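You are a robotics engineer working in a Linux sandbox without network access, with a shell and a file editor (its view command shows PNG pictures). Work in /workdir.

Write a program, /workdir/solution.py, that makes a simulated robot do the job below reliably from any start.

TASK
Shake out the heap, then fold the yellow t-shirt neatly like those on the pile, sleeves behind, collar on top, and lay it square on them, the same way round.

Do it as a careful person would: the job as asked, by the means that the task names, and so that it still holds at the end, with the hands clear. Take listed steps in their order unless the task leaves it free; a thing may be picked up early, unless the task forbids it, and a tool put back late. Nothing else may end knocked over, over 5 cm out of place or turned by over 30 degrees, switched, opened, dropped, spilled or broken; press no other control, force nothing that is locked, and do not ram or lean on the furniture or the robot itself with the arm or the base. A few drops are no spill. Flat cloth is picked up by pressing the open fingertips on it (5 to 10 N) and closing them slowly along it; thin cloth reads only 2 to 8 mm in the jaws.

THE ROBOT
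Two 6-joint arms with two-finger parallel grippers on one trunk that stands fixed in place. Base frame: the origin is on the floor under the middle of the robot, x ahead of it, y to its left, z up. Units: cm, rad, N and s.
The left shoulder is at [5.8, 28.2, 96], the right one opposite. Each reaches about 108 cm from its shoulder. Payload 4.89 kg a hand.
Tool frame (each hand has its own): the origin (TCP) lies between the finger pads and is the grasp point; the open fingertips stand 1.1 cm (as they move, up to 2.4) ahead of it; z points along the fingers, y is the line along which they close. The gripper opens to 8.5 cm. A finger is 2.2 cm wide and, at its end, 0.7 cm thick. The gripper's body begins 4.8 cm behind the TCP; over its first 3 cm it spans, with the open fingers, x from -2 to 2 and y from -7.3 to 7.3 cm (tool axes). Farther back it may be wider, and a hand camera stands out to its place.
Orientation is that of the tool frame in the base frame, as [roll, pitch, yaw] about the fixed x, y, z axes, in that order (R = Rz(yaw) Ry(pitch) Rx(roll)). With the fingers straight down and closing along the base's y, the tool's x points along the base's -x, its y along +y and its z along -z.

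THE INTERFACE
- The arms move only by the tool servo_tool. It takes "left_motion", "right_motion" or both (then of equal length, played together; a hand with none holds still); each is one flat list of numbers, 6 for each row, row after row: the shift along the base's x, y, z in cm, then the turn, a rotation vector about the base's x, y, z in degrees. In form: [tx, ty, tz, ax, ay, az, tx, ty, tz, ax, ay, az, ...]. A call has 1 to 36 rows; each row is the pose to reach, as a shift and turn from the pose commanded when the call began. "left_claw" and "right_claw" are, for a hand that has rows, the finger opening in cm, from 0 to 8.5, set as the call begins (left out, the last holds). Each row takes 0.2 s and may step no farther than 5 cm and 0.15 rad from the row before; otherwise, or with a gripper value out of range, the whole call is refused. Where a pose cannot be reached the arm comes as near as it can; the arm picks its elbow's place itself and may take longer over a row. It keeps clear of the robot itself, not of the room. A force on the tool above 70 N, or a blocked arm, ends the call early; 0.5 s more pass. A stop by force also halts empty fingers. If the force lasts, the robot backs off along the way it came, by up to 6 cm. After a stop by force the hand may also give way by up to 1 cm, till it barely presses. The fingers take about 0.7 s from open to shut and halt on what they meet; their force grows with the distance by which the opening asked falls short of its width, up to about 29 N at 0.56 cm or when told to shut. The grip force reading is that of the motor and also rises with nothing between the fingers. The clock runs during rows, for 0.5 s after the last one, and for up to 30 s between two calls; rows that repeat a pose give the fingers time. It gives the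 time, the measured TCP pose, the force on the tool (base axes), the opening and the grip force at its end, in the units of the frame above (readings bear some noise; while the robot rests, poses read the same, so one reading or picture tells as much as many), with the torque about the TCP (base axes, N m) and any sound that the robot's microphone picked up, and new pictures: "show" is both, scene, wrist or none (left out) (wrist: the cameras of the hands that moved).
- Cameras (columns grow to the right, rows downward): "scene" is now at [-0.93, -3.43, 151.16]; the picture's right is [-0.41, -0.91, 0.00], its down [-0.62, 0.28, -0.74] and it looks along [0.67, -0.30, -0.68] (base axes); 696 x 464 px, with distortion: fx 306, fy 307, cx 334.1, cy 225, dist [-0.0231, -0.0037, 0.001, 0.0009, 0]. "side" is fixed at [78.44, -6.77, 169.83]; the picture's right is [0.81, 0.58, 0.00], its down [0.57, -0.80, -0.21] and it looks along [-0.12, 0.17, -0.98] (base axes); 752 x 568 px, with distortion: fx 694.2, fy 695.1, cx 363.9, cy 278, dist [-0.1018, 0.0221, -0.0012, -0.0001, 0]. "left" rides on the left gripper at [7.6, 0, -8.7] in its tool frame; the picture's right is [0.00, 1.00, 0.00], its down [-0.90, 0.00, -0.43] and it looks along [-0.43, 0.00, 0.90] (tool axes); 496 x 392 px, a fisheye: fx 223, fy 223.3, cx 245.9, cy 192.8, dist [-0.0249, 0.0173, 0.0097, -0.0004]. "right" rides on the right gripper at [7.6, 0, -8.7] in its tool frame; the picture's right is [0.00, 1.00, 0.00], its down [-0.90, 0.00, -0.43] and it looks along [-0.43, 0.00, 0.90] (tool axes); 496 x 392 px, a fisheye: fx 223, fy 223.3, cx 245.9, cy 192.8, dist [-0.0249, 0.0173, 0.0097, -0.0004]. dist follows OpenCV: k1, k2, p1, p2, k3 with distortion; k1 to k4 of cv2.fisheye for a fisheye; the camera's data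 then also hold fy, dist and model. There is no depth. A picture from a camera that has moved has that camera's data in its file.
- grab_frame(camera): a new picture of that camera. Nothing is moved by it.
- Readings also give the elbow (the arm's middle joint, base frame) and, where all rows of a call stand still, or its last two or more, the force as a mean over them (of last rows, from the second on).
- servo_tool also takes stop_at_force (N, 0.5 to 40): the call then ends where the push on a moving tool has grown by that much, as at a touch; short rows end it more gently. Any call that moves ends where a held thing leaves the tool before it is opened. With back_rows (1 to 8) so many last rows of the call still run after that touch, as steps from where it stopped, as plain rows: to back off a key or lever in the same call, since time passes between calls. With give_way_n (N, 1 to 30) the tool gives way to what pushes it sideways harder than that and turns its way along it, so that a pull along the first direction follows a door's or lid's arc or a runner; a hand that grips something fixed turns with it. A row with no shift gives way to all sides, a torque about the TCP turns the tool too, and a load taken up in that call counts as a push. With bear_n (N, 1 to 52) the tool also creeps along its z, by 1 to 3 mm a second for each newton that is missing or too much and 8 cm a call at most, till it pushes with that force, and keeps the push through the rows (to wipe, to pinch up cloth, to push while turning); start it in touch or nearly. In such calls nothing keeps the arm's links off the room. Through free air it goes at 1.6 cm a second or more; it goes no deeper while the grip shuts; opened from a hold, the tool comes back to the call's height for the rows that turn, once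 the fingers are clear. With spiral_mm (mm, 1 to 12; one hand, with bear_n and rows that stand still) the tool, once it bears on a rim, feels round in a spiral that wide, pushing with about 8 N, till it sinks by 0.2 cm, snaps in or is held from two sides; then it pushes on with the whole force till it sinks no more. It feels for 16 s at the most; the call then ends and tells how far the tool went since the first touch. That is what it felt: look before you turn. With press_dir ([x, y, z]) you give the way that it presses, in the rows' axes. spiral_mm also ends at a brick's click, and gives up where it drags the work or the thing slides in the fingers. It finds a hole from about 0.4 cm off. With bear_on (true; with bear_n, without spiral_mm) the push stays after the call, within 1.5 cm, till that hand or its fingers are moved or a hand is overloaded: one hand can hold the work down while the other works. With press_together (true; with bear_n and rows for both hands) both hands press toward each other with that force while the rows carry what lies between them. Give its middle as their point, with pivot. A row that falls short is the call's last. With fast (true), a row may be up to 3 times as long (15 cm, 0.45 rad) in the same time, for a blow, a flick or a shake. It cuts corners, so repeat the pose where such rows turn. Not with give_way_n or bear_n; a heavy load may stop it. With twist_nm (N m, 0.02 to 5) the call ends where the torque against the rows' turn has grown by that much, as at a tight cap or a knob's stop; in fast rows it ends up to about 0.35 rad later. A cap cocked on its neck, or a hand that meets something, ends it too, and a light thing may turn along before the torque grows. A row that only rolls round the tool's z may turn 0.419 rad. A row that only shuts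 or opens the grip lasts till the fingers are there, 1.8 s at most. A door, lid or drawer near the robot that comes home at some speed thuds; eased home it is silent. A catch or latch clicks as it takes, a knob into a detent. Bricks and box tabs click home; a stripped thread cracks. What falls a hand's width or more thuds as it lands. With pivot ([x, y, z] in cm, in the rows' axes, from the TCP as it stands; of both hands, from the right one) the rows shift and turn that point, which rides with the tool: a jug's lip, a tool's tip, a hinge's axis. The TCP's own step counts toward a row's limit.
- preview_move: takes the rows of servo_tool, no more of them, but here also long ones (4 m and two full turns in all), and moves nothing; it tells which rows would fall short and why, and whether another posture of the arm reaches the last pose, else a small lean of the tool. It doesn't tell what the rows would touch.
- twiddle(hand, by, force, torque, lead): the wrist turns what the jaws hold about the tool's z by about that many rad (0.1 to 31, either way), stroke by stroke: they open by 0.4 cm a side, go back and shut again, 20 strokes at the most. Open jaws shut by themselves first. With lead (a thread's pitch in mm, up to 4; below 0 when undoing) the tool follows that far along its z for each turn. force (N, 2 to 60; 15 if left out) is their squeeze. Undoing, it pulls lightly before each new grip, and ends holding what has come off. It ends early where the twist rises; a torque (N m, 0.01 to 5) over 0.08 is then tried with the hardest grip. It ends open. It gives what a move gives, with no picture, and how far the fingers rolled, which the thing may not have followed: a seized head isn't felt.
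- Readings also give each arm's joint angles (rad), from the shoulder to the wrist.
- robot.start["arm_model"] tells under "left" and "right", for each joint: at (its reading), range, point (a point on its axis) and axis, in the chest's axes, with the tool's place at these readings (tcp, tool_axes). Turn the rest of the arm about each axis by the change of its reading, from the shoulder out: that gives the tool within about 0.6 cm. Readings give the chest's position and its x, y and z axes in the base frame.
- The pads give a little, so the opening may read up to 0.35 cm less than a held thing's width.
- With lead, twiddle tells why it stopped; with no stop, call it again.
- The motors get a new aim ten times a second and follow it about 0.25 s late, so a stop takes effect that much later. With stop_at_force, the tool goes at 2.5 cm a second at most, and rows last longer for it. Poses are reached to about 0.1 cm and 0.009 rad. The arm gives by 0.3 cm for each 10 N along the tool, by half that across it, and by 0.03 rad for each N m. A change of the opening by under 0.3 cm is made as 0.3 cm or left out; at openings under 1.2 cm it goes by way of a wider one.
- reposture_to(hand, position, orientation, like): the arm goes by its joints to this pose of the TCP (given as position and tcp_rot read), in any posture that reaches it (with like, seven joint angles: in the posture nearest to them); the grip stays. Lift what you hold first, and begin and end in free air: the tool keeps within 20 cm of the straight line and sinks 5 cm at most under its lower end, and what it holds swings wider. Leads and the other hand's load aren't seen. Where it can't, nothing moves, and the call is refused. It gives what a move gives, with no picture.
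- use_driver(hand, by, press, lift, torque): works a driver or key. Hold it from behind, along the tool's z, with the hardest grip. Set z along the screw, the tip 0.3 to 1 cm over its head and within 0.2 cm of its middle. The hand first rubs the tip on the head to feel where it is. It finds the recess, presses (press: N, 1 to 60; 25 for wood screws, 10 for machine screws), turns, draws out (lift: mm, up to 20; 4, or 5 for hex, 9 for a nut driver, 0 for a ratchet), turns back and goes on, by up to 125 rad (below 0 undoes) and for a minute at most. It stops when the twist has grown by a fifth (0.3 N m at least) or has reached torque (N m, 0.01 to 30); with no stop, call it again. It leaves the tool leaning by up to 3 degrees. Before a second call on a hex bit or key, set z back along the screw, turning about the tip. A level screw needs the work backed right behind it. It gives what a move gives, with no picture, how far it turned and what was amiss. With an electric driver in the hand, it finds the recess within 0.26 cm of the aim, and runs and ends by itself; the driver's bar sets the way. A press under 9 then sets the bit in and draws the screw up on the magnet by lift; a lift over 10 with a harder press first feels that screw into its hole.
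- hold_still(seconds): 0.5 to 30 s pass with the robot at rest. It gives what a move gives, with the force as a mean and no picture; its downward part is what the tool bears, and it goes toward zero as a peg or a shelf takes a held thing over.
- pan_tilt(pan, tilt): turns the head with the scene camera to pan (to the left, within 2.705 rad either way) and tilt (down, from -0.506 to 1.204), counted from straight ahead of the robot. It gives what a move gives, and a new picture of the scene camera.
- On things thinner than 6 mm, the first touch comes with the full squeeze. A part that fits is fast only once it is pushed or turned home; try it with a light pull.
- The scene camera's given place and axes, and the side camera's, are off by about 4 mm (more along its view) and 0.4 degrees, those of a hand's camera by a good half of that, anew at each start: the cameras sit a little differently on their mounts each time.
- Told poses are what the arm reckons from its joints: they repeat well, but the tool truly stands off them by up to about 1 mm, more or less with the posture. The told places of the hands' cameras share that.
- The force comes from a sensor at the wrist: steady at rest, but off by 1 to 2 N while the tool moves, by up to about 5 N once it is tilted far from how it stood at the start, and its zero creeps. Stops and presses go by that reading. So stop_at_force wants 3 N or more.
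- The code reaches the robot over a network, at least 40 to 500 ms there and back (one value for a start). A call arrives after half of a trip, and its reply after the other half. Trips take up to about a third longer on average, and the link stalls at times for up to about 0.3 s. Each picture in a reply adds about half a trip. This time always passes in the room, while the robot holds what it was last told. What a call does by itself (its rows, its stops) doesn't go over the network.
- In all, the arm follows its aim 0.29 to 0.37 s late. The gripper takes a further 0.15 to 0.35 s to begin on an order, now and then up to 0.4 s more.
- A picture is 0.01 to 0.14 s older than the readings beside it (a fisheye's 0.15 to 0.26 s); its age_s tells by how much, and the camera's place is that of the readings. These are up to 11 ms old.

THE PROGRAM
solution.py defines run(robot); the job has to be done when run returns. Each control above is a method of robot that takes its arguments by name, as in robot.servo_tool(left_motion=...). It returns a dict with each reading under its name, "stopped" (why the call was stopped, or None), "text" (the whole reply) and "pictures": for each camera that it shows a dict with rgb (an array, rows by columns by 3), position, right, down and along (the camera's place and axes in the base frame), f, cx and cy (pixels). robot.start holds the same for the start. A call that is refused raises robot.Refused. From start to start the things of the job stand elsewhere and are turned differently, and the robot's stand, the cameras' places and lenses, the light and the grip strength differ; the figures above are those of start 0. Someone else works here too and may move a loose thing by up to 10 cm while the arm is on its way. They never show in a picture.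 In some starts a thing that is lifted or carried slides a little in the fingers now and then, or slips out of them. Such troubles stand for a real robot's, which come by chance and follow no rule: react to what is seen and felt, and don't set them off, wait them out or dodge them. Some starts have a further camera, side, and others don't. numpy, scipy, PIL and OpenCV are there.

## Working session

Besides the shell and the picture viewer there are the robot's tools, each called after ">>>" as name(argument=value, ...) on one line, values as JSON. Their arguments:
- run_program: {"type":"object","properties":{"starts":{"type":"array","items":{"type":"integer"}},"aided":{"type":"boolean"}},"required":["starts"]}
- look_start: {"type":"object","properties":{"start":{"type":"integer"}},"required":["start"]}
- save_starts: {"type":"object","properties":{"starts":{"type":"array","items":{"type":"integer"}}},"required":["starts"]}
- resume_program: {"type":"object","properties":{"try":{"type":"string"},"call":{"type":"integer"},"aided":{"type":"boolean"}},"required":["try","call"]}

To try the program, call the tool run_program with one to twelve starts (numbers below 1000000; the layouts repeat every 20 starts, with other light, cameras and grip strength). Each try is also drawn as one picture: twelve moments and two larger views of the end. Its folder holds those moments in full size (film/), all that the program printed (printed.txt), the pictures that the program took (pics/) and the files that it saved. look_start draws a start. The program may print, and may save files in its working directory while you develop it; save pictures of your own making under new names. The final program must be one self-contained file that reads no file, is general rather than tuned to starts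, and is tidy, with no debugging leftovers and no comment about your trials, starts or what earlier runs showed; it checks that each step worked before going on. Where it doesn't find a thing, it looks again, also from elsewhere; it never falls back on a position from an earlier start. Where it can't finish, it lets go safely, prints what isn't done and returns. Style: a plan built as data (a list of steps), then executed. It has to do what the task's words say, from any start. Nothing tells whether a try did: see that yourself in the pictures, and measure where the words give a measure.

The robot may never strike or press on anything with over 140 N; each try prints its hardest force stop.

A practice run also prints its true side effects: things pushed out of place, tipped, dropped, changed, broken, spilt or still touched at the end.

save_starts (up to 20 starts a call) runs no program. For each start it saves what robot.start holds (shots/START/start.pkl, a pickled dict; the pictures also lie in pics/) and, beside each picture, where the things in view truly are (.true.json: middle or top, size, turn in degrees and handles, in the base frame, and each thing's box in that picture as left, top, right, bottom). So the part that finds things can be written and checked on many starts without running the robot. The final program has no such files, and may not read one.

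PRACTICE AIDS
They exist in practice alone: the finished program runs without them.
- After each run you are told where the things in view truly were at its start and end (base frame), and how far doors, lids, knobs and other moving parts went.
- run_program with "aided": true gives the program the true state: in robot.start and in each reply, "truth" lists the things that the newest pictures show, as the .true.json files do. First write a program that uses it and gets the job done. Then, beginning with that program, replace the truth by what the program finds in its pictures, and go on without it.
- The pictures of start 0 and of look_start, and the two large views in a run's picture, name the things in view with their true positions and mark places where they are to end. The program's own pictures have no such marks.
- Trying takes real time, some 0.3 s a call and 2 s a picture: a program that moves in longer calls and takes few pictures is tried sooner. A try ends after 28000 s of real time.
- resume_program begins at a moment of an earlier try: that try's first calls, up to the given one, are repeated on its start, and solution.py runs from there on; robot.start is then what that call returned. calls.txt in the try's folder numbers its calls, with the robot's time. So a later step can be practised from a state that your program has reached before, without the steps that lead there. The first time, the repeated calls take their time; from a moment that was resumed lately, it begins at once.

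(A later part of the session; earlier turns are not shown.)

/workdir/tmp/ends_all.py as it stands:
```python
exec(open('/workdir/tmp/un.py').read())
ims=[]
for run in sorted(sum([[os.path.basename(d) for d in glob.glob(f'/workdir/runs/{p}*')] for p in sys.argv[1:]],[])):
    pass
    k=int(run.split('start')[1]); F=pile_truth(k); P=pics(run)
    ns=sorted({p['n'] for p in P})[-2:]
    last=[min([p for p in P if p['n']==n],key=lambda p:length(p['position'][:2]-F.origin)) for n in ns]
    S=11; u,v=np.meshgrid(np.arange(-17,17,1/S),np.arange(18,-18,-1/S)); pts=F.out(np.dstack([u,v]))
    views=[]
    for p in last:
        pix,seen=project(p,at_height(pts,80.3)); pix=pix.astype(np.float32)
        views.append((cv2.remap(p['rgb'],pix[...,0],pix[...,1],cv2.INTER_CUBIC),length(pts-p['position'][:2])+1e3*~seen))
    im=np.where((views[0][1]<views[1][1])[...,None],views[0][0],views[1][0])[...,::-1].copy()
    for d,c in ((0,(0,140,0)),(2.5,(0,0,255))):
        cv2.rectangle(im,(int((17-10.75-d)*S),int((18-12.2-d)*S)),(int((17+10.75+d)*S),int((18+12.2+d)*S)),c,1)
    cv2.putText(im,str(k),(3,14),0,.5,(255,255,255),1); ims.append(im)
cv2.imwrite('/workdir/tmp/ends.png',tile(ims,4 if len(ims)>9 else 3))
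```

>>> run_program(starts=[4540,4839,4585,4153,4214,4131,4804,4438,4492,4489,4162,4566])

```text
start 4540: the program ran to its end; ended at 256 s after 77 calls; force stops 0; side effects: none; picture: runs/023_start4540/film.png
truly, at the start (base frame, cm): yellow t-shirt middle [81.3, -6.7, 77.5], its own corners (two of the hem, then the upper outer ends) [[81.1, 1.3, 74.2], [83.7, -6.2, 74.2], [71.6, -9.3, 74.1], [87.9, 0.0, 74.3]], the middle of its top edge [77.1, -16.4, 74.2], 18% lying open; folded yellow t-shirt middle [48.5, 13.2, 77.9], turned -88.0 degrees; folded yellow t-shirt middle [49.4, 13.7, 75.8], turned -90.0 degrees; shirt board middle [49.0, 13.5, 74.4], turned -89.0 degrees
truly, at the end (base frame, cm): yellow t-shirt middle [48.1, 12.9, 80.3], its own corners (two of the hem, then the upper outer ends) [[60.8, 19.0, 79.6], [60.5, 10.0, 80.4], [50.7, 16.4, 79.4], [52.7, 10.9, 80.7]], the middle of its top edge [59.6, 12.0, 80.8], 27% lying open; folded yellow t-shirt middle [48.5, 13.2, 77.9], turned -88.0 degrees; folded yellow t-shirt middle [49.4, 13.7, 75.8], turned -90.0 degrees; shirt board middle [49.0, 13.5, 74.4], turned -89.0 degrees
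10 s: shake out the heap
44 s: spread the shirt
82 s: lay it flat, face up
136 s: fold one side and its sleeve behind
181 s: fold the other side behind
209 s: fold it in half onto the pile
Done: the shirt lies folded on the pile

start 4839: the program ran to its end; ended at 342 s after 102 calls; force stops 0; side effects: none; picture: runs/023_start4839/film.png
truly, at the start (base frame, cm): yellow t-shirt middle [73.0, -7.3, 77.5], its own corners (two of the hem, then the upper outer ends) [[71.4, 0.5, 74.2], [75.3, -6.4, 74.2], [63.9, -11.6, 74.1], [78.4, 0.4, 74.3]], the middle of its top edge [70.5, -17.6, 74.2], 18% lying open; folded yellow t-shirt middle [41.2, 8.0, 77.9], turned -104.0 degrees; folded yellow t-shirt middle [42.2, 7.8, 75.8], turned -106.0 degrees; shirt board middle [41.8, 8.1, 74.4], turned -105.0 degrees
truly, at the end (base frame, cm): yellow t-shirt middle [40.5, 8.1, 80.4], its own corners (two of the hem, then the upper outer ends) [[54.3, 11.9, 79.4], [49.9, 3.5, 80.8], [42.1, 9.3, 80.3], [42.9, 5.0, 80.4]], the middle of its top edge [51.5, 3.4, 80.2], 26% lying open; folded yellow t-shirt middle [39.4, 8.3, 77.9], turned -111.0 degrees; folded yellow t-shirt middle [41.9, 7.9, 75.8], turned -108.0 degrees; shirt board middle [41.8, 8.1, 74.4], turned -105.0 degrees
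10 s: shake out the heap
45 s: spread the shirt
83 s: spread the shirt
131 s: spread the shirt
172 s: lay it flat, face up
218 s: fold one side and its sleeve behind
266 s: fold the other side behind
293 s: fold it in half onto the pile
Done: the shirt lies folded on the pile

start 4585: the program ran to its end; ended at 408 s after 125 calls; force stops 0; side effects: none; picture: runs/023_start4585/film.png
truly, at the start (base frame, cm): yellow t-shirt middle [75.1, 7.2, 77.5], its own corners (two of the hem, then the upper outer ends) [[75.3, 15.2, 74.2], [77.5, 7.6, 74.2], [65.2, 5.2, 74.1], [82.1, 13.5, 74.3]], the middle of its top edge [70.2, -2.3, 74.2], 18% lying open; folded yellow t-shirt middle [42.8, 18.3, 77.9], turned -97.0 degrees; folded yellow t-shirt middle [43.7, 18.0, 75.8], turned -99.0 degrees; shirt board middle [43.4, 18.5, 74.4], turned -98.0 degrees
truly, at the end (base frame, cm): yellow t-shirt middle [42.8, 18.5, 80.2], its own corners (two of the hem, then the upper outer ends) [[55.8, 20.5, 79.3], [53.7, 13.6, 80.4], [45.0, 19.5, 80.2], [46.4, 14.4, 80.2]], the middle of its top edge [54.2, 16.6, 80.0], 27% lying open; folded yellow t-shirt middle [42.8, 18.3, 77.9], turned -97.0 degrees; folded yellow t-shirt middle [43.7, 18.0, 75.8], turned -99.0 degrees; shirt board middle [43.4, 18.5, 74.4], turned -98.0 degrees
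10 s: shake out the heap
44 s: spread the shirt
87 s: spread the shirt
133 s: spread the shirt
171 s: lay it flat, face up
215 s: fold one side and its sleeve behind
260 s: fold the other side behind
286 s: fold one side and its sleeve behind
333 s: fold the other side behind
359 s: fold it in half onto the pile
Done: the shirt lies folded on the pile

start 4153: the program ran to its end; ended at 916 s after 244 calls; force stops 0; side effects: none; picture: runs/023_start4153/film.png
truly, at the start (base frame, cm): yellow t-shirt middle [72.0, 47.0, 77.5], its own corners (two of the hem, then the upper outer ends) [[74.9, 54.4, 74.2], [74.4, 46.5, 74.2], [62.0, 48.4, 74.1], [80.7, 50.5, 74.3]], the middle of its top edge [64.2, 39.7, 74.2], 18% lying open; folded yellow t-shirt middle [42.5, 60.5, 77.9], turned -103.0 degrees; folded yellow t-shirt middle [43.5, 60.3, 75.8], turned -106.0 degrees; shirt board middle [43.1, 60.7, 74.4], turned -104.0 degrees
truly, at the end (base frame, cm): yellow t-shirt middle [77.9, 45.3, 74.6], its own corners (two of the hem, then the upper outer ends) [[51.0, 33.3, 74.4], [58.4, 66.9, 77.8], [93.9, 61.5, 74.8], [81.7, 19.2, 74.1]], the middle of its top edge [97.6, 41.9, 74.2], 90% lying open
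14 s: shake out the heap
52 s: spread the shirt
92 s: spread the shirt
138 s: spread the shirt
177 s: lay it flat, face up
245 s: lay it flat, face up
Setback: there is no clear way for the arms
268 s: spread the shirt
311 s: lay it flat, face up
366 s: lay it flat, face up
420 s: spread the shirt
469 s: shake out the heap
507 s: spread the shirt
550 s: spread the shirt
598 s: shake out the heap
634 s: spread the shirt
678 s: spread the shirt
719 s: lay it flat, face up
770 s: lay it flat, face up
820 s: lay it flat, face up
881 s: spread the shirt
Not done: spread the shirt; lay it flat, face up; fold one side and its sleeve behind; fold the other side behind; fold it in half onto the pile

start 4214: the program ran to its end; ended at 346 s after 105 calls; force stops 0; side effects: none; picture: runs/023_start4214/film.png
truly, at the start (base frame, cm): yellow t-shirt middle [77.4, 4.4, 77.5], its own corners (two of the hem, then the upper outer ends) [[75.4, 12.1, 74.2], [79.6, 5.4, 74.2], [68.6, -0.5, 74.1], [82.4, 12.4, 74.3]], the middle of its top edge [75.5, -6.1, 74.2], 18% lying open; folded yellow t-shirt middle [46.2, 19.7, 77.9], turned -92.0 degrees; folded yellow t-shirt middle [47.1, 19.8, 75.8], turned -95.0 degrees; shirt board middle [46.8, 19.9, 74.4], turned -93.0 degrees
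truly, at the end (base frame, cm): yellow t-shirt middle [45.8, 20.0, 80.4], its own corners (two of the hem, then the upper outer ends) [[58.6, 25.0, 79.9], [56.6, 16.3, 81.1], [50.9, 23.4, 80.2], [47.6, 19.3, 79.8]], the middle of its top edge [57.6, 19.7, 80.1], 26% lying open; folded yellow t-shirt middle [45.1, 19.6, 77.9], turned -96.0 degrees; folded yellow t-shirt middle [47.0, 19.7, 75.8], turned -95.0 degrees; shirt board middle [46.8, 19.9, 74.4], turned -93.0 degrees
10 s: shake out the heap
42 s: spread the shirt
82 s: spread the shirt
132 s: spread the shirt
177 s: lay it flat, face up
222 s: fold one side and its sleeve behind
268 s: fold the other side behind
297 s: fold it in half onto the pile
Done: the shirt lies folded on the pile

start 4131: the program ran to its end; ended at 277 s after 78 calls; force stops 0; side effects: none; picture: runs/023_start4131/film.png
truly, at the start (base frame, cm): yellow t-shirt middle [81.6, -7.7, 77.5], its own corners (two of the hem, then the upper outer ends) [[80.4, 0.2, 74.2], [83.9, -6.9, 74.2], [72.3, -11.5, 74.1], [87.4, -0.2, 74.3]], the middle of its top edge [78.6, -17.9, 74.2], 18% lying open; folded yellow t-shirt middle [46.3, 1.7, 77.9], turned -88.0 degrees; folded yellow t-shirt middle [47.2, 2.2, 75.8], turned -90.0 degrees; shirt board middle [46.8, 1.9, 74.4], turned -89.0 degrees
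truly, at the end (base frame, cm): yellow t-shirt middle [45.8, 1.2, 80.3], its own corners (two of the hem, then the upper outer ends) [[58.0, 9.7, 80.2], [56.2, -4.5, 79.6], [49.1, 6.1, 80.1], [49.2, -0.3, 80.5]], the middle of its top edge [57.5, -0.2, 79.6], 27% lying open; folded yellow t-shirt middle [46.3, 1.7, 77.9], turned -88.0 degrees; folded yellow t-shirt middle [47.2, 2.2, 75.8], turned -90.0 degrees; shirt board middle [46.8, 1.9, 74.4], turned -89.0 degrees
11 s: shake out the heap
54 s: spread the shirt
92 s: lay it flat, face up
141 s: fold one side and its sleeve behind
191 s: fold the other side behind
222 s: fold it in half onto the pile
Done: the shirt lies folded on the pile

start 4804: the program ran to its end; ended at 267 s after 77 calls; force stops 0; side effects: none; picture: runs/023_start4804/film.png
truly, at the start (base frame, cm): yellow t-shirt middle [75.6, -11.3, 77.5], its own corners (two of the hem, then the upper outer ends) [[73.0, -3.7, 74.2], [77.7, -10.1, 74.2], [67.2, -16.8, 74.1], [79.9, -2.9, 74.3]], the middle of its top edge [74.6, -21.9, 74.2], 18% lying open; folded yellow t-shirt middle [41.1, -0.7, 77.9], turned -91.0 degrees; folded yellow t-shirt middle [42.0, -0.4, 75.8], turned -94.0 degrees; shirt board middle [41.7, -0.4, 74.4], turned -92.0 degrees
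truly, at the end (base frame, cm): yellow t-shirt middle [40.2, -1.3, 80.3], its own corners (two of the hem, then the upper outer ends) [[51.9, 3.4, 79.2], [50.0, -5.8, 79.8], [44.3, 0.7, 79.7], [43.6, -4.5, 80.9]], the middle of its top edge [51.6, -1.7, 79.8], 27% lying open; folded yellow t-shirt middle [39.3, -0.6, 77.9], turned -97.0 degrees; folded yellow t-shirt middle [41.8, -0.5, 75.8], turned -94.0 degrees; shirt board middle [41.7, -0.4, 74.4], turned -92.0 degrees
12 s: shake out the heap
50 s: spread the shirt
90 s: lay it flat, face up
137 s: fold one side and its sleeve behind
187 s: fold the other side behind
216 s: fold it in half onto the pile
Done: the shirt lies folded on the pile

start 4438: the program ran to its end; ended at 263 s after 79 calls; force stops 0; side effects: none; picture: runs/023_start4438/film.png
truly, at the start (base frame, cm): yellow t-shirt middle [78.5, 21.9, 77.5], its own corners (two of the hem, then the upper outer ends) [[80.5, 29.6, 74.2], [80.9, 21.7, 74.2], [68.4, 22.1, 74.1], [86.7, 26.5, 74.3]], the middle of its top edge [71.7, 13.7, 74.2], 18% lying open; folded yellow t-shirt middle [46.4, 35.6, 77.9], turned -92.0 degrees; folded yellow t-shirt middle [47.3, 35.8, 75.8], turned -95.0 degrees; shirt board middle [46.9, 35.9, 74.4], turned -93.0 degrees
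truly, at the end (base frame, cm): yellow t-shirt middle [45.2, 36.2, 80.3], its own corners (two of the hem, then the upper outer ends) [[58.1, 39.3, 80.0], [58.1, 30.7, 80.1], [47.9, 35.6, 80.2], [48.6, 38.1, 80.5]], the middle of its top edge [56.0, 36.1, 80.9], 26% lying open; folded yellow t-shirt middle [46.2, 35.6, 77.9], turned -93.0 degrees; folded yellow t-shirt middle [47.3, 35.8, 75.8], turned -95.0 degrees; shirt board middle [46.9, 35.9, 74.4], turned -93.0 degrees
12 s: shake out the heap
44 s: spread the shirt
84 s: lay it flat, face up
134 s: fold one side and its sleeve behind
177 s: fold the other side behind
204 s: fold it in half onto the pile
Done: the shirt lies folded on the pile

start 4492: the program ran to its end; ended at 320 s after 102 calls; force stops 0; side effects: none; picture: runs/023_start4492/film.png
truly, at the start (base frame, cm): yellow t-shirt middle [82.8, -17.0, 77.5], its own corners (two of the hem, then the upper outer ends) [[84.6, -9.2, 74.2], [85.2, -17.1, 74.2], [72.7, -17.2, 74.1], [90.9, -12.3, 74.3]], the middle of its top edge [76.2, -25.4, 74.2], 18% lying open; folded yellow t-shirt middle [50.8, -2.9, 77.9], turned -86.0 degrees; folded yellow t-shirt middle [51.8, -2.2, 75.8], turned -89.0 degrees; shirt board middle [51.3, -2.6, 74.4], turned -88.0 degrees
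truly, at the end (base frame, cm): yellow t-shirt middle [50.0, -2.9, 80.4], its own corners (two of the hem, then the upper outer ends) [[62.4, 4.7, 78.9], [59.7, -2.8, 80.4], [53.2, 0.7, 80.1], [53.1, -6.1, 81.2]], the middle of its top edge [61.6, -3.6, 79.6], 27% lying open; folded yellow t-shirt middle [50.8, -2.9, 77.9], turned -87.0 degrees; folded yellow t-shirt middle [51.8, -2.2, 75.8], turned -89.0 degrees; shirt board middle [51.3, -2.6, 74.4], turned -88.0 degrees
10 s: shake out the heap
44 s: spread the shirt
80 s: spread the shirt
123 s: spread the shirt
162 s: lay it flat, face up
202 s: fold one side and its sleeve behind
251 s: fold the other side behind
276 s: fold it in half onto the pile
Done: the shirt lies folded on the pile

start 4489: the program ran to its end; ended at 366 s after 104 calls; force stops 0; side effects: none; picture: runs/023_start4489/film.png
truly, at the start (base frame, cm): yellow t-shirt middle [75.0, -4.1, 77.5], its own corners (two of the hem, then the upper outer ends) [[78.2, 3.2, 74.2], [77.3, -4.6, 74.2], [65.0, -2.2, 74.1], [83.8, -1.0, 74.3]], the middle of its top edge [66.8, -11.0, 74.2], 18% lying open; folded yellow t-shirt middle [45.1, 20.3, 77.9], turned -80.0 degrees; folded yellow t-shirt middle [46.3, 21.5, 75.8], turned -83.0 degrees; shirt board middle [45.6, 20.6, 74.4], turned -81.0 degrees
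truly, at the end (base frame, cm): yellow t-shirt middle [44.7, 19.9, 80.1], its own corners (two of the hem, then the upper outer ends) [[56.0, 27.2, 80.0], [57.4, 17.6, 79.8], [47.2, 25.6, 79.8], [47.3, 18.8, 79.8]], the middle of its top edge [56.2, 21.3, 79.7], 27% lying open; folded yellow t-shirt middle [45.1, 20.3, 77.9], turned -80.0 degrees; folded yellow t-shirt middle [46.3, 21.5, 75.8], turned -83.0 degrees; shirt board middle [45.6, 20.6, 74.4], turned -81.0 degrees
10 s: shake out the heap
45 s: spread the shirt
90 s: spread the shirt
143 s: spread the shirt
184 s: lay it flat, face up
234 s: fold one side and its sleeve behind
284 s: fold the other side behind
312 s: fold it in half onto the pile
Done: the shirt lies folded on the pile

start 4162: the program ran to its end; ended at 706 s after 218 calls; force stops 0; side effects: none; picture: runs/023_start4162/film.png
truly, at the start (base frame, cm): yellow t-shirt middle [73.2, -1.3, 77.5], its own corners (two of the hem, then the upper outer ends) [[75.1, 6.5, 74.2], [75.6, -1.4, 74.2], [63.1, -1.3, 74.1], [81.3, 3.4, 74.3]], the middle of its top edge [66.5, -9.6, 74.2], 18% lying open; folded yellow t-shirt middle [40.3, 12.3, 77.9], turned -90.0 degrees; folded yellow t-shirt middle [41.2, 12.5, 75.8], turned -93.0 degrees; shirt board middle [40.9, 12.5, 74.4], turned -92.0 degrees
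truly, at the end (base frame, cm): yellow t-shirt middle [39.2, 11.7, 80.4], its own corners (two of the hem, then the upper outer ends) [[50.0, 12.2, 79.5], [52.0, 8.9, 80.7], [44.4, 16.8, 81.3], [41.3, 9.7, 80.5]], the middle of its top edge [50.3, 9.8, 81.1], 25% lying open; folded yellow t-shirt middle [40.3, 12.3, 77.9], turned -90.0 degrees; folded yellow t-shirt middle [41.2, 12.5, 75.8], turned -93.0 degrees; shirt board middle [40.9, 12.5, 74.4], turned -92.0 degrees
10 s: shake out the heap
46 s: spread the shirt
82 s: spread the shirt
122 s: spread the shirt
162 s: spread the shirt
204 s: spread the shirt
246 s: shake out the heap
276 s: spread the shirt
314 s: lay it flat, face up
365 s: spread the shirt
409 s: spread the shirt
454 s: lay it flat, face up
501 s: lay it flat, face up
547 s: lay it flat, face up
590 s: fold one side and its sleeve behind
632 s: fold the other side behind
658 s: fold it in half onto the pile
Done: the shirt lies folded on the pile

start 4566: the program ran to its end; ended at 293 s after 77 calls; force stops 0; side effects: none; picture: runs/023_start4566/film.png
truly, at the start (base frame, cm): yellow t-shirt middle [82.2, -8.9, 77.5], its own corners (two of the hem, then the upper outer ends) [[82.2, -0.9, 74.2], [84.6, -8.5, 74.2], [72.4, -11.2, 74.1], [89.1, -2.5, 74.3]], the middle of its top edge [77.6, -18.5, 74.2], 18% lying open; folded yellow t-shirt middle [51.4, 5.1, 77.9], turned -94.0 degrees; folded yellow t-shirt middle [52.3, 5.1, 75.8], turned -96.0 degrees; shirt board middle [52.0, 5.3, 74.4], turned -95.0 degrees
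truly, at the end (base frame, cm): yellow t-shirt middle [50.8, 4.8, 80.2], its own corners (two of the hem, then the upper outer ends) [[64.7, 9.6, 79.7], [63.0, -1.1, 80.3], [53.2, 7.3, 80.1], [54.9, 1.8, 80.3]], the middle of its top edge [61.5, 3.9, 80.0], 27% lying open; folded yellow t-shirt middle [51.4, 5.1, 77.9], turned -94.0 degrees; folded yellow t-shirt middle [52.3, 5.1, 75.8], turned -96.0 degrees; shirt board middle [52.0, 5.3, 74.4], turned -95.0 degrees
12 s: shake out the heap
51 s: spread the shirt
92 s: lay it flat, face up
144 s: fold one side and its sleeve behind
206 s: fold the other side behind
236 s: fold it in half onto the pile
Done: the shirt lies folded on the pile
```

```bash
cd /workdir && python3 tmp/ends_all.py 023; python3 tmp/piles.py 023; grep -il "missed\|slip\|Setback" runs/023_*/printed.txt; grep -h "Setback" runs/023_*/printed.txt; diff <(cat src_023/*.py) solution.py && echo same
```

```text
4131 106 OK  model [-9.9, 10.8, -12.1, 10.9] beyond [1.0, 1.1, 1.2, 0.4] jut [1.2, 1.4, 0.7, 0.7] mark [2.0, -0.2] pile [0.3, -0.1] -1.1
4162 263 OK  model [-10.0, 10.4, -11.7, 11.0] beyond [0.2, 1.6, 0.9, 0.4] jut [0.4, 1.5, 0.7, 0.8] mark [1.7, -1.3] pile [0.2, -0.2] -1.9
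4214 137 OK  model [-9.8, 10.8, -11.5, 11.3] beyond [1.1, 0.4, 0.9, 1.6] jut [0.6, 0.6, 0.7, 1.8] mark [1.1, 0.2] pile [0.1, 0.1] -1.4
4438 104 OK  model [-10.4, 10.6, -12.0, 11.1] beyond [1.0, -0.6, 1.5, 1.6] jut [0.7, 0.5, 1.6, 1.4] mark [0.1, -2.4] pile [0.2, -0.5] -1.4
4489 134 OK  model [-9.9, 10.8, -11.5, 11.3] beyond [0.1, 0.9, 1.2, 0.8] jut [0.7, 1.2, 0.5, 1.2] mark [2.1, -0.5] pile [0.1, 0.5] -1.6
4492 130 OK  model [-10.4, 10.3, -12.0, 10.8] beyond [0.5, 0.6, 0.9, 0.3] jut [0.9, 0.8, 0.7, 0.6] mark [1.9, -0.1] pile [-0.0, -0.2] -1.5
4540 102 OK  model [-10.1, 10.3, -11.3, 11.1] beyond [-0.0, 0.5, 0.6, 1.0] jut [0.3, 0.4, 0.5, 1.1] mark [1.3, -0.3] pile [0.1, 0.2] -0.9
4566 103 OK  model [-10.3, 10.4, -11.5, 11.2] beyond [0.5, 0.6, 1.2, 0.9] jut [0.7, 1.1, 0.6, 0.6] mark [0.8, -0.8] pile [0.3, 0.2] -0.9
4585 158 OK  model [-10.7, 9.9, -11.2, 11.5] beyond [0.5, 0.1, 1.3, 1.2] jut [0.6, 0.5, 1.4, 1.2] mark [1.0, -0.9] pile [-0.3, 0.5] -1.1
4804 104 OK  model [-9.5, 10.8, -12.0, 10.4] beyond [0.3, 1.3, 1.4, 0.2] jut [0.4, 1.0, 1.1, 0.9] mark [1.1, 0.2] pile [0.3, 0.0] -1.2
4839 133 OK  model [-10.1, 10.3, -11.8, 10.7] beyond [1.1, 0.6, 1.5, 0.7] jut [1.6, 0.9, 1.2, 1.1] mark [1.1, 0.5] pile [-0.0, -0.1] -1.0
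runs/023_start4153/printed.txt
Setback: there is no clear way for the arms
same
```

View /workdir/tmp/ends.png

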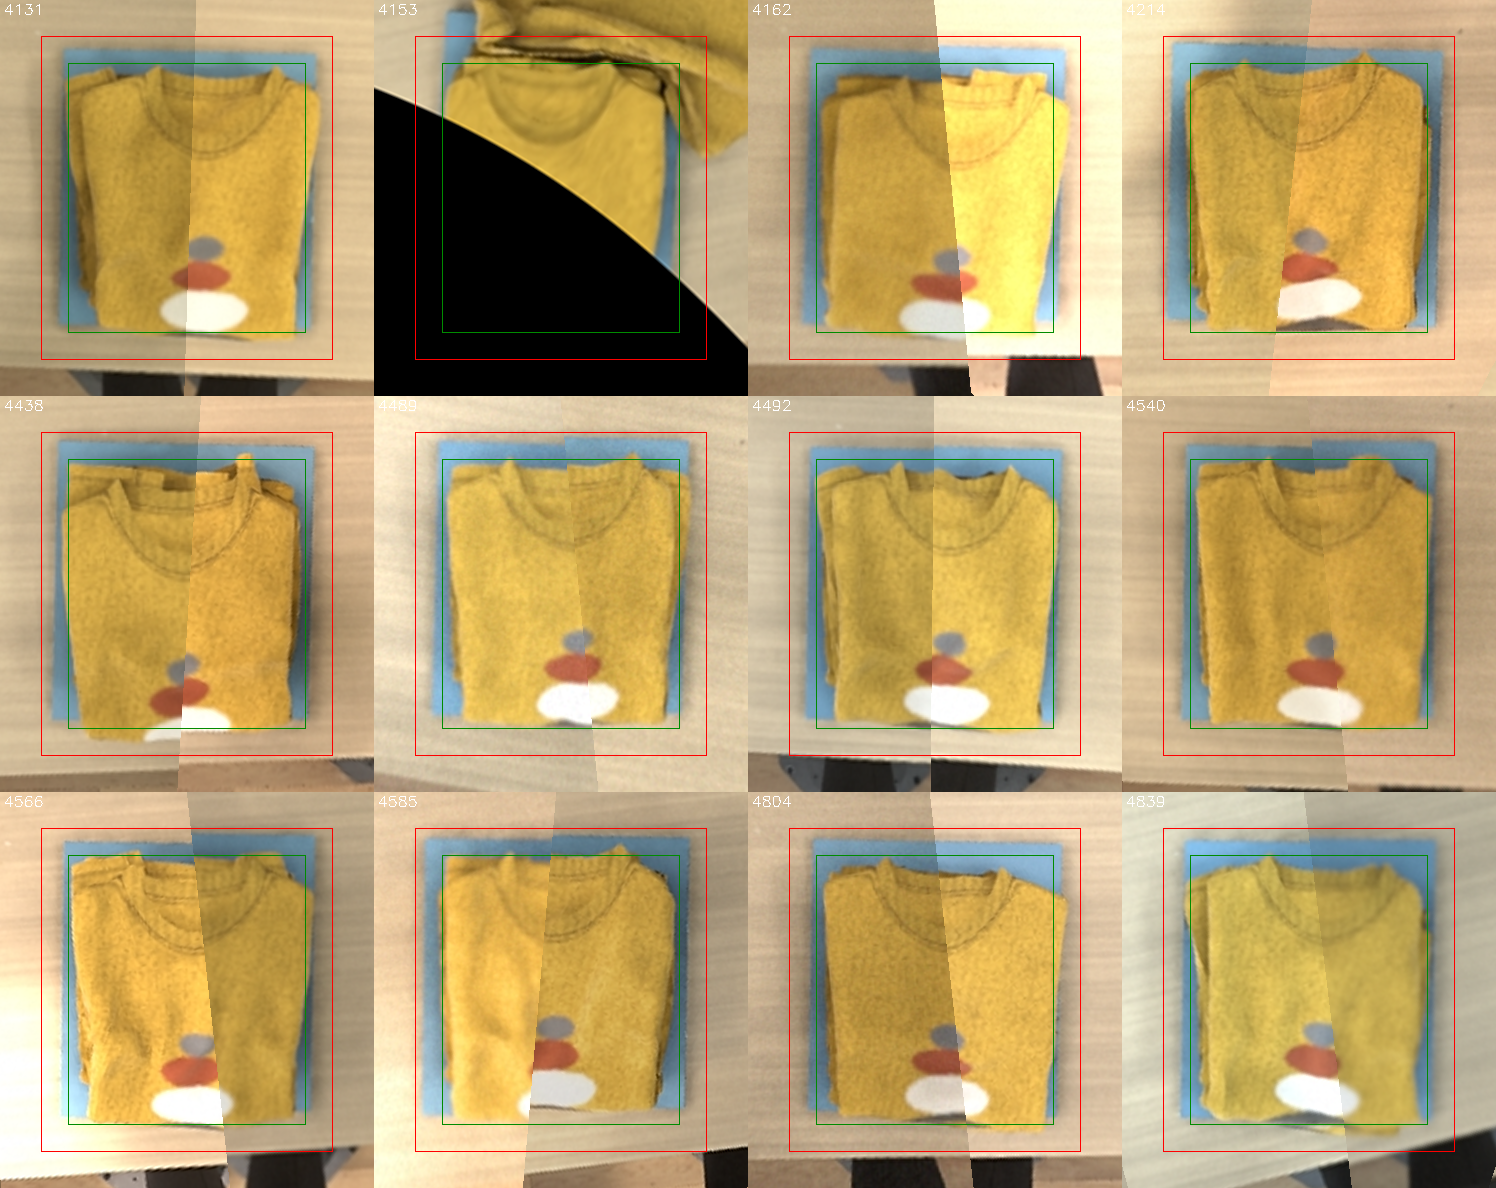

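View /workdir/tmp/piles.png

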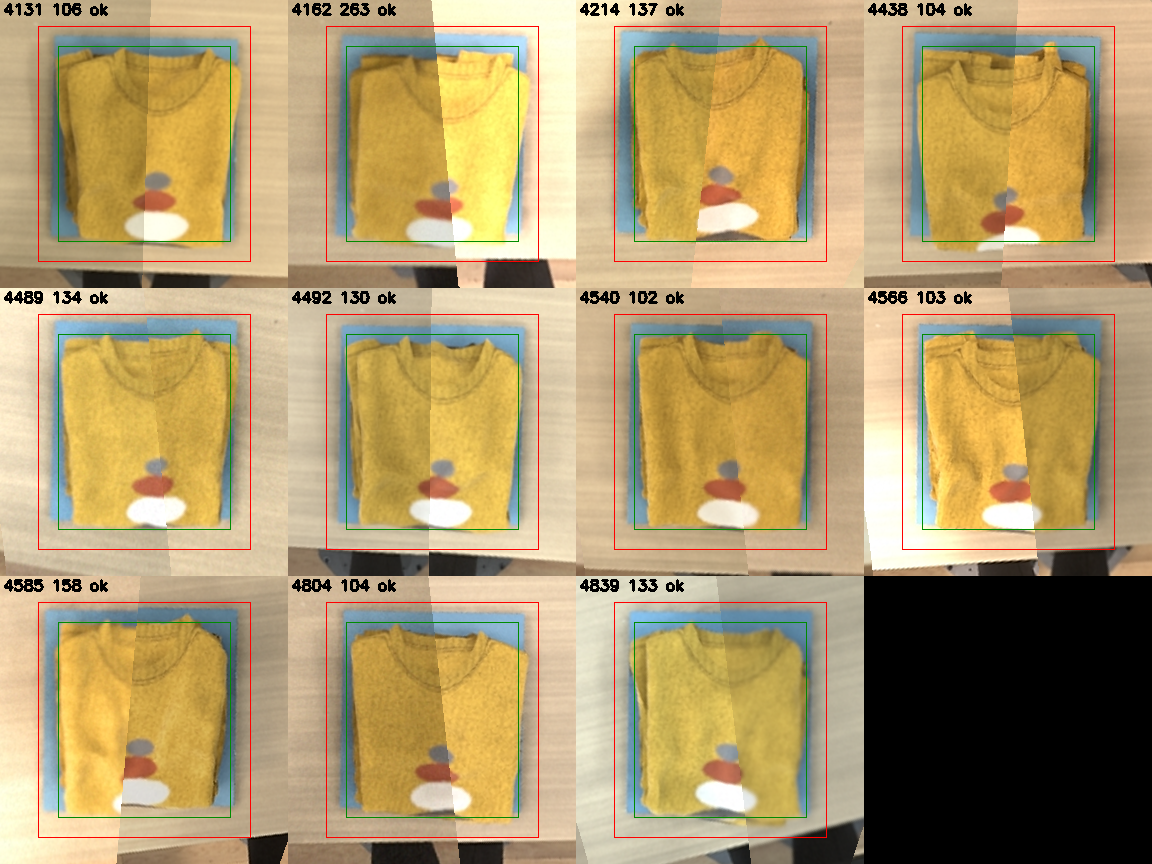

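View /workdir/runs/023_start4153/film.png

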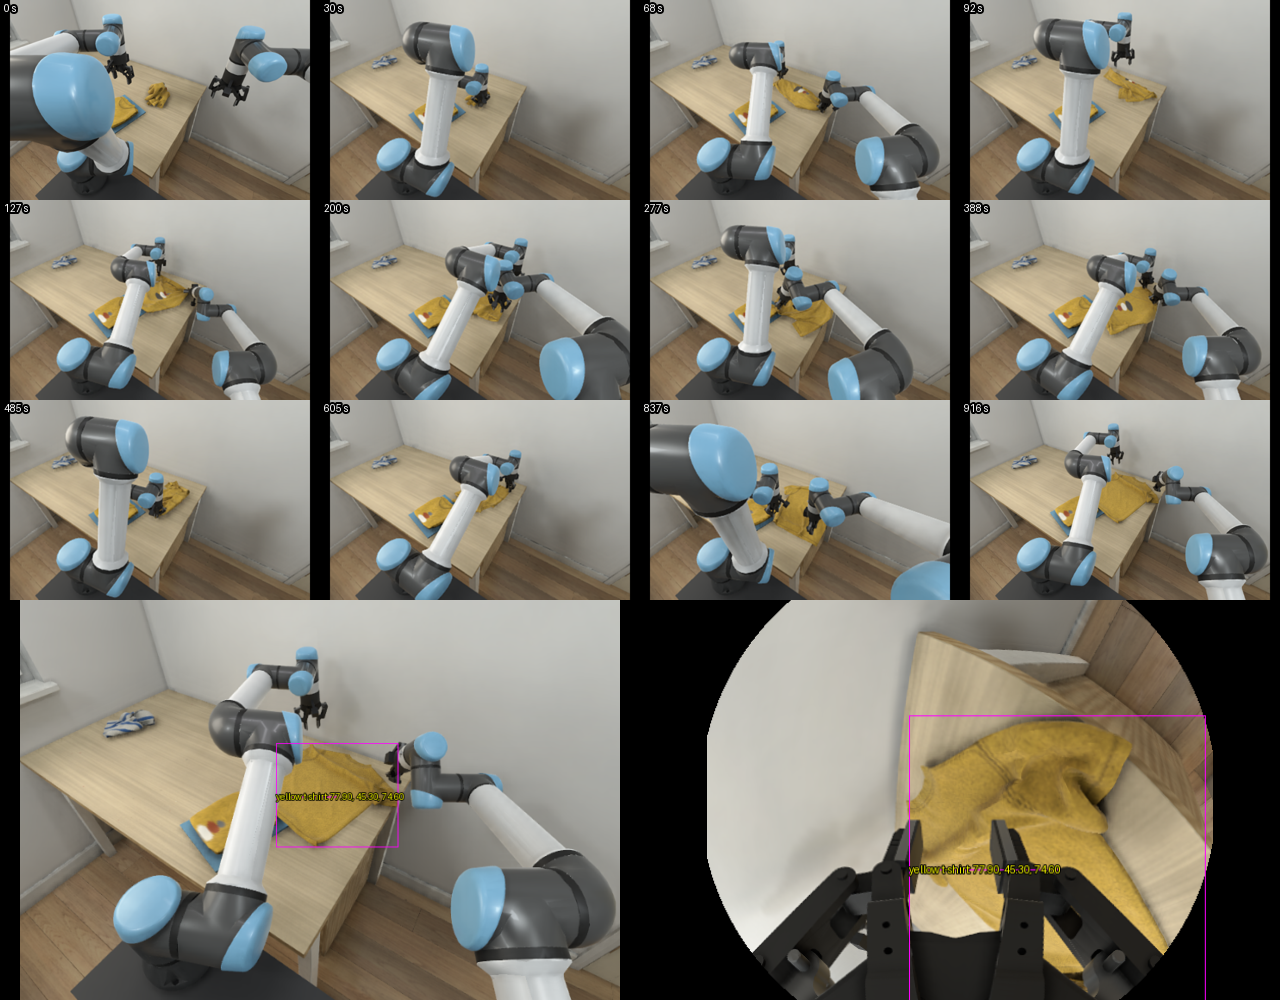

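```bash
cd /workdir && grep -n "MOST_MOVES\|FRESH_START\|jutting" solution.py; sed -n 1590,1664p solution.py; cat tmp/piles.py; ls runs/023_start4214 runs/023_start4214/film; ls runs/023_start4214/pics | tail -8
```

```text
1338:MOST_MOVES = 20
1339:FRESH_START = 7                # a shirt is taken off the pile again only with so many moves left
1543:    Step("shake out the heap", shake_out, MOST_MOVES),
1620:        beyond, jutting = outward * (top.bounds - model.bounds), outward * (top.bounds - top.bulk)
1623:        return (beyond < [2.4, 2.9]).all() and (beyond.sum(0) < [3.0, 3.8]).all() and (jutting < [2.0, 2.2]).all()
1627:        for moves_left in reversed(range(MOST_MOVES)):
1644:                    if moves_left < FRESH_START:
        for number, step in reversed(list(enumerate(PLAN if shirt and self.let_go is not None else PLAN[:1]))):
            if self.tried[number] < step.tries:
                choice = self.hands.plan(step.moves(self, shirt))
                if choice:
                    return number, *choice
        raise Setback("the shirt is out of reach")

    def recover(self):
        """After a setback the hands let go; cloth that still hangs from one is draped on the table first."""
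        body, hands, outline = self.body, self.hands, None
        hanging = [hand for hand in hands.held() if body.pose(hand)[2] > self.room.height + 12][:1]
        hands.let_go([hand for hand in HANDS if hand not in hanging and body.width(hand) < 6.0], 4.0)
        for hand in hanging:
            pose = body.pose(hand)
            move = draping(hands, pose[:2], pose[3] + 90)
            marks = {hand: move.marks[0]}
            way = Way({hand: pose}, marks, *hands.places(move, marks)[0][1:], 0.0)
            outline, self.let_go, self.tried[1:] = way.place().out(move.outline), way.ends(), [0] * (len(PLAN) - 1)
            try:
                body.transit(hands.lifting(move, way)[-1])
                hands.lay(move, way)
            except Setback:
                hands.let_go([hand], 4.0)
        return outline

    def lies_well(self):
        """Whether the shirt lies square on the pile, with nothing sticking out and its print like theirs."""
        corners = self.room.board.into(self.pile.out([(-9, 7), (9, 7)]))
        model, top = self.model, self.eyes.view_pile(1.5, 12, *corners)
        outward = np.array([[-1], [1]])
        beyond, jutting = outward * (top.bounds - model.bounds), outward * (top.bounds - top.bulk)
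        if top.mark is None or (model.mark is not None and length(top.mark - model.mark) > 4.0):
            return False
        return (beyond < [2.4, 2.9]).all() and (beyond.sum(0) < [3.0, 3.8]).all() and (jutting < [2.0, 2.2]).all()

    def work(self):
        outline = self.begin()
        for moves_left in reversed(range(MOST_MOVES)):
            try:
                shirt = self.eyes.find_shirt(outline)
                outline = spaced(shirt.outline, 6.0) if shirt else outline
                self.reached, move, way = self.choose(shirt)
                self.tried[self.reached:] = [self.tried[self.reached] + 1] + [0] * (len(PLAN) - self.reached - 1)
                print(f"{self.body.state['t']:.0f} s: {PLAN[self.reached].name}")
                last = self.reached == len(PLAN) - 1
                self.on_pile = last or shirt is None
                way = self.hands.make(move, way, None if self.missed else shirt)
                self.missed, self.let_go, self.on_pile = 0, way.ends(), last
                outline = way.place().out(move.outline)
                if last:
                    self.tried = [0] * len(PLAN)
                    if self.lies_well():
                        return True
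                    print("Setback: the shirt does not lie neatly on the pile")
                    if moves_left < FRESH_START:
                        break
            except Setback as setback:
                print("Setback:", setback)
                self.missed += 1
                draped = self.recover()
                outline = outline if draped is None else draped
                if self.missed > 5:
                    break
        return False


def run(robot):
    job = Job(robot)
    try:
        if job.work():
            print("Done: the shirt lies folded on the pile")
            return
    except Setback as setback:
        print("Setback:", setback)
    print("Not done:", "; ".join(step.name for step in PLAN[job.reached:]))
exec(open('/workdir/tmp/un.py').read())
# every check of the pile after a fold: picture and the numbers that the program judged by
def checks(run):
    job,P,get,shirt=replay(run); room=job.room; B=room.board; out=[]
    ns=sorted({p['n'] for p in P})
    def near(n,spot):
        c=[p for p in P if p['n']==n and p['position'][2]>105 and length(p['position'][:2]-B.out(spot))<9]
        return min(c,key=lambda p:length(p['position'][:2]-B.out(spot))) if c else None
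    for a,b in zip(ns,ns[1:]):
        for s in (1,-1):
            pa,pb=near(a,(-9*s,7*s)),near(b,(9*s,7*s))
            if pa is not None and pb is not None and b-a<=3 and a>20:
                i=ns.index(a); pm=[near(n,(0,0)) for n in ns[:i][::-1][:4]]; pm=[p for p in pm if p is not None]
                if pm: out.append((pm[0],pa,pb)); break
    return job,out
def judge(job,pm,pa,pb):
    q=[pm,pa,pb]; job.eyes.look=lambda *a:q.pop(0); job.eyes.pile_moved=lambda p:False
    job.measure_pile(); model=job.model; top=job.eyes.view_pile(1.5,12,(0,0),(0,0)); outward=np.array([[-1],[1]])
    return model,top,outward*(top.bounds-model.bounds),outward*(top.bounds-top.bulk)
if __name__=='__main__':
  ims=[]
  for run in sorted(sum([[os.path.basename(d) for d in glob.glob(f'/workdir/runs/{p}*')] for p in sys.argv[1:]],[])):
    k=int(run.split('start')[1]); F=pile_truth(k); job,cs=checks(run)
    for pm,pa,pb in cs:
        model,top,beyond,jut=judge(job,pm,pa,pb); r=lambda v:np.round(v,1).T.ravel().tolist()
        ok=top.mark is not None and (model.mark is None or length(top.mark-model.mark)<=4) and (beyond<[2.4,2.9]).all() and (beyond.sum(0)<[3,3.8]).all() and (jut<[1.6,2.2]).all()
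        print(k,pa['n'],'OK ' if ok else 'BAD','model',r(model.bounds),'beyond',r(beyond),'jut',r(jut),'mark',None if top.mark is None or model.mark is None else r(top.mark-model.mark),'pile',r(F.into(job.pile.origin)),round(wrap(job.pile.yaw-F.yaw),1),flush=True)
        S=8; u,v=np.meshgrid(np.arange(-18,18,1/S),np.arange(18,-18,-1/S)); pts=F.out(np.dstack([u,v])); views=[]
        for p in (pa,pb):
            pix,seen=project(p,at_height(pts,80.3)); pix=pix.astype(np.float32)
            views.append((cv2.remap(p['rgb'],pix[...,0],pix[...,1],cv2.INTER_CUBIC),length(pts-p['position'][:2])+1e3*~seen))
        im=np.where((views[0][1]<views[1][1])[...,None],views[0][0],views[1][0])[...,::-1].copy()
        for d,c in ((0,(0,140,0)),(2.5,(0,0,255))): cv2.rectangle(im,(int((18-10.75-d)*S),int((18-12.2-d)*S)),(int((18+10.75+d)*S),int((18+12.2+d)*S)),c,1)
        cv2.putText(im,f"{k} {pa['n']} {'ok' if ok else 'BAD'}",(3,14),0,.5,(0,0,0),2); ims.append(im)
  cv2.imwrite('/workdir/tmp/piles.png',tile(ims,4))
runs/023_start4214:
calls.txt
film
film.png
pics
printed.txt
solution.py

runs/023_start4214/film:
00_0s.png
01_20s.png
02_41s.png
03_59s.png
04_79s.png
05_102s.png
06_132s.png
07_159s.png
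08_200s.png
09_252s.png
10_303s.png
11_346s.png
137_left.json
137_left.png
137_right.json
137_right.png
138_left.json
138_left.png
138_right.json
138_right.png
```

```bash
cd /workdir && for s in 4214 4438 4839; do echo $s; cat runs/023_start$s/printed.txt | tail -3; done; cat tmp/ends_all.py
```

```text
4214
268 s: fold the other side behind
297 s: fold it in half onto the pile
Done: the shirt lies folded on the pile
4438
177 s: fold the other side behind
204 s: fold it in half onto the pile
Done: the shirt lies folded on the pile
4839
266 s: fold the other side behind
293 s: fold it in half onto the pile
Done: the shirt lies folded on the pile
exec(open('/workdir/tmp/un.py').read())
ims=[]
for run in sorted(sum([[os.path.basename(d) for d in glob.glob(f'/workdir/runs/{p}*')] for p in sys.argv[1:]],[])):
    pass
    k=int(run.split('start')[1]); F=pile_truth(k); P=pics(run)
    ns=sorted({p['n'] for p in P})[-2:]
    last=[min([p for p in P if p['n']==n],key=lambda p:length(p['position'][:2]-F.origin)) for n in ns]
    S=11; u,v=np.meshgrid(np.arange(-17,17,1/S),np.arange(18,-18,-1/S)); pts=F.out(np.dstack([u,v]))
    views=[]
    for p in last:
        pix,seen=project(p,at_height(pts,80.3)); pix=pix.astype(np.float32)
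        views.append((cv2.remap(p['rgb'],pix[...,0],pix[...,1],cv2.INTER_CUBIC),length(pts-p['position'][:2])+1e3*~seen))
    im=np.where((views[0][1]<views[1][1])[...,None],views[0][0],views[1][0])[...,::-1].copy()
    for d,c in ((0,(0,140,0)),(2.5,(0,0,255))):
        cv2.rectangle(im,(int((17-10.75-d)*S),int((18-12.2-d)*S)),(int((17+10.75+d)*S),int((18+12.2+d)*S)),c,1)
    cv2.putText(im,str(k),(3,14),0,.5,(255,255,255),1); ims.append(im)
cv2.imwrite('/workdir/tmp/ends.png',tile(ims,4 if len(ims)>9 else 3))
```

```bash
cd /workdir && grep -n "def view_pile" -A42 solution.py; cat > tmp/three.py <<'E'
import cv2,glob,numpy as np
rows=[]
for s in (4214,4438,4839):
    d=f'/workdir/runs/023_start{s}/pics/'
    ns=sorted({int(f.split('/')[-1].split('_')[0]) for f in glob.glob(d+'*.png')})[-2:]
    ims=[]
    for n in ns:
        for f in sorted(glob.glob(d+f'{n:03d}_*.png')):
            im=cv2.resize(cv2.imread(f),(496,392)); cv2.putText(im,f'{s} '+f.split('/')[-1],(3,14),0,.5,(255,255,255),1); ims.append(im)
    while len(ims)<4: ims.append(np.zeros((392,496,3),np.uint8))
    rows.append(np.hstack(ims[:4]))
cv2.imwrite('/workdir/tmp/three.png',np.vstack(rows))
E
python3 tmp/three.py
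```

```text
940:    def view_pile(self, rise, margin, *places):
941-        """Measures the pile, up to a margin round its board and at a height over its top.
942-
943-        Each part is taken from the picture that was made most nearly over it."""
944-        room = self.body.room
945-        for _ in range(3):
946-            outline, height = room.board.out(box(room.board_size + 6)), room.pile_top + rise
947-            pictures = [self.look(outline, height, 26, room.board.out(place)) for place in places]
948-            if not self.pile_moved(pictures[-1]):
949-                break
950-        grid = Grid(room.board.origin, 30, 5)
951-        sights = [Sight(grid, picture, height) for picture in pictures]
952-        nearest = np.argmin([length(grid.points - sight.picture["position"][:2]) + 1e3 * ~sight.seen
953-                             for sight in sights], 0)
954-        yellow = np.choose(nearest, [sight.yellow for sight in sights]) & (room.off_pile(grid.points) < margin)
955-        pieces = [piece for piece in grid.pieces(grid.opened(yellow, 0.3), 100)
956-                  if room.off_pile(grid.points[piece].mean(0)) < 0]
957-        if not pieces:
958-            raise Setback("the pile is not to be seen")
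959-        mark, _ = find_print(sights[0], grid.fill(grid.points[pieces[0]]))
960-        cloth = room.board.into(grid.points[pieces[0]])
961-        lines = [(cloth[:, axis], np.round(cloth[:, 1 - axis])) for axis in (0, 1)]
962-        bulk = [[np.median([end(values[line == k]) for k in np.unique(line)]) for values, line in lines]
963-                for end in (np.min, np.max)]
964-        mark = None if mark is None else room.board.into(mark)
965-        return Top(np.array([cloth.min(0), cloth.max(0)]), np.array(bulk), mark)
966-
967-    def still_there(self, shirt, hand, point):
968-        """Whether a hand that hangs over a point sees the cloth there as it lay."""
969-        grid = Grid(point, 7, 3)
970-        sight = Sight(grid, self.picture(hand), self.body.room.height + 0.9)
971-        cells = sight.seen & (shirt.within(grid.points) > 1.0) & (length(grid.points - point) < 7)
972-        return grid.area(cells) < 6 or sight.yellow[cells].mean() > 0.55
973-
974-# ---------------------------------------------------------------- handling cloth
975-
976-PRESS = 7.0      # N on the open fingertips
977-HOLDING = 0.12   # the least opening with cloth in the fingers
978-STACK = 0.52     # the least opening with all layers of a folded strip in them
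979-TIPS = 2.8       # how high the TCP is when the fingertips touch
980-
981-
982-def middle_of(marks):
```

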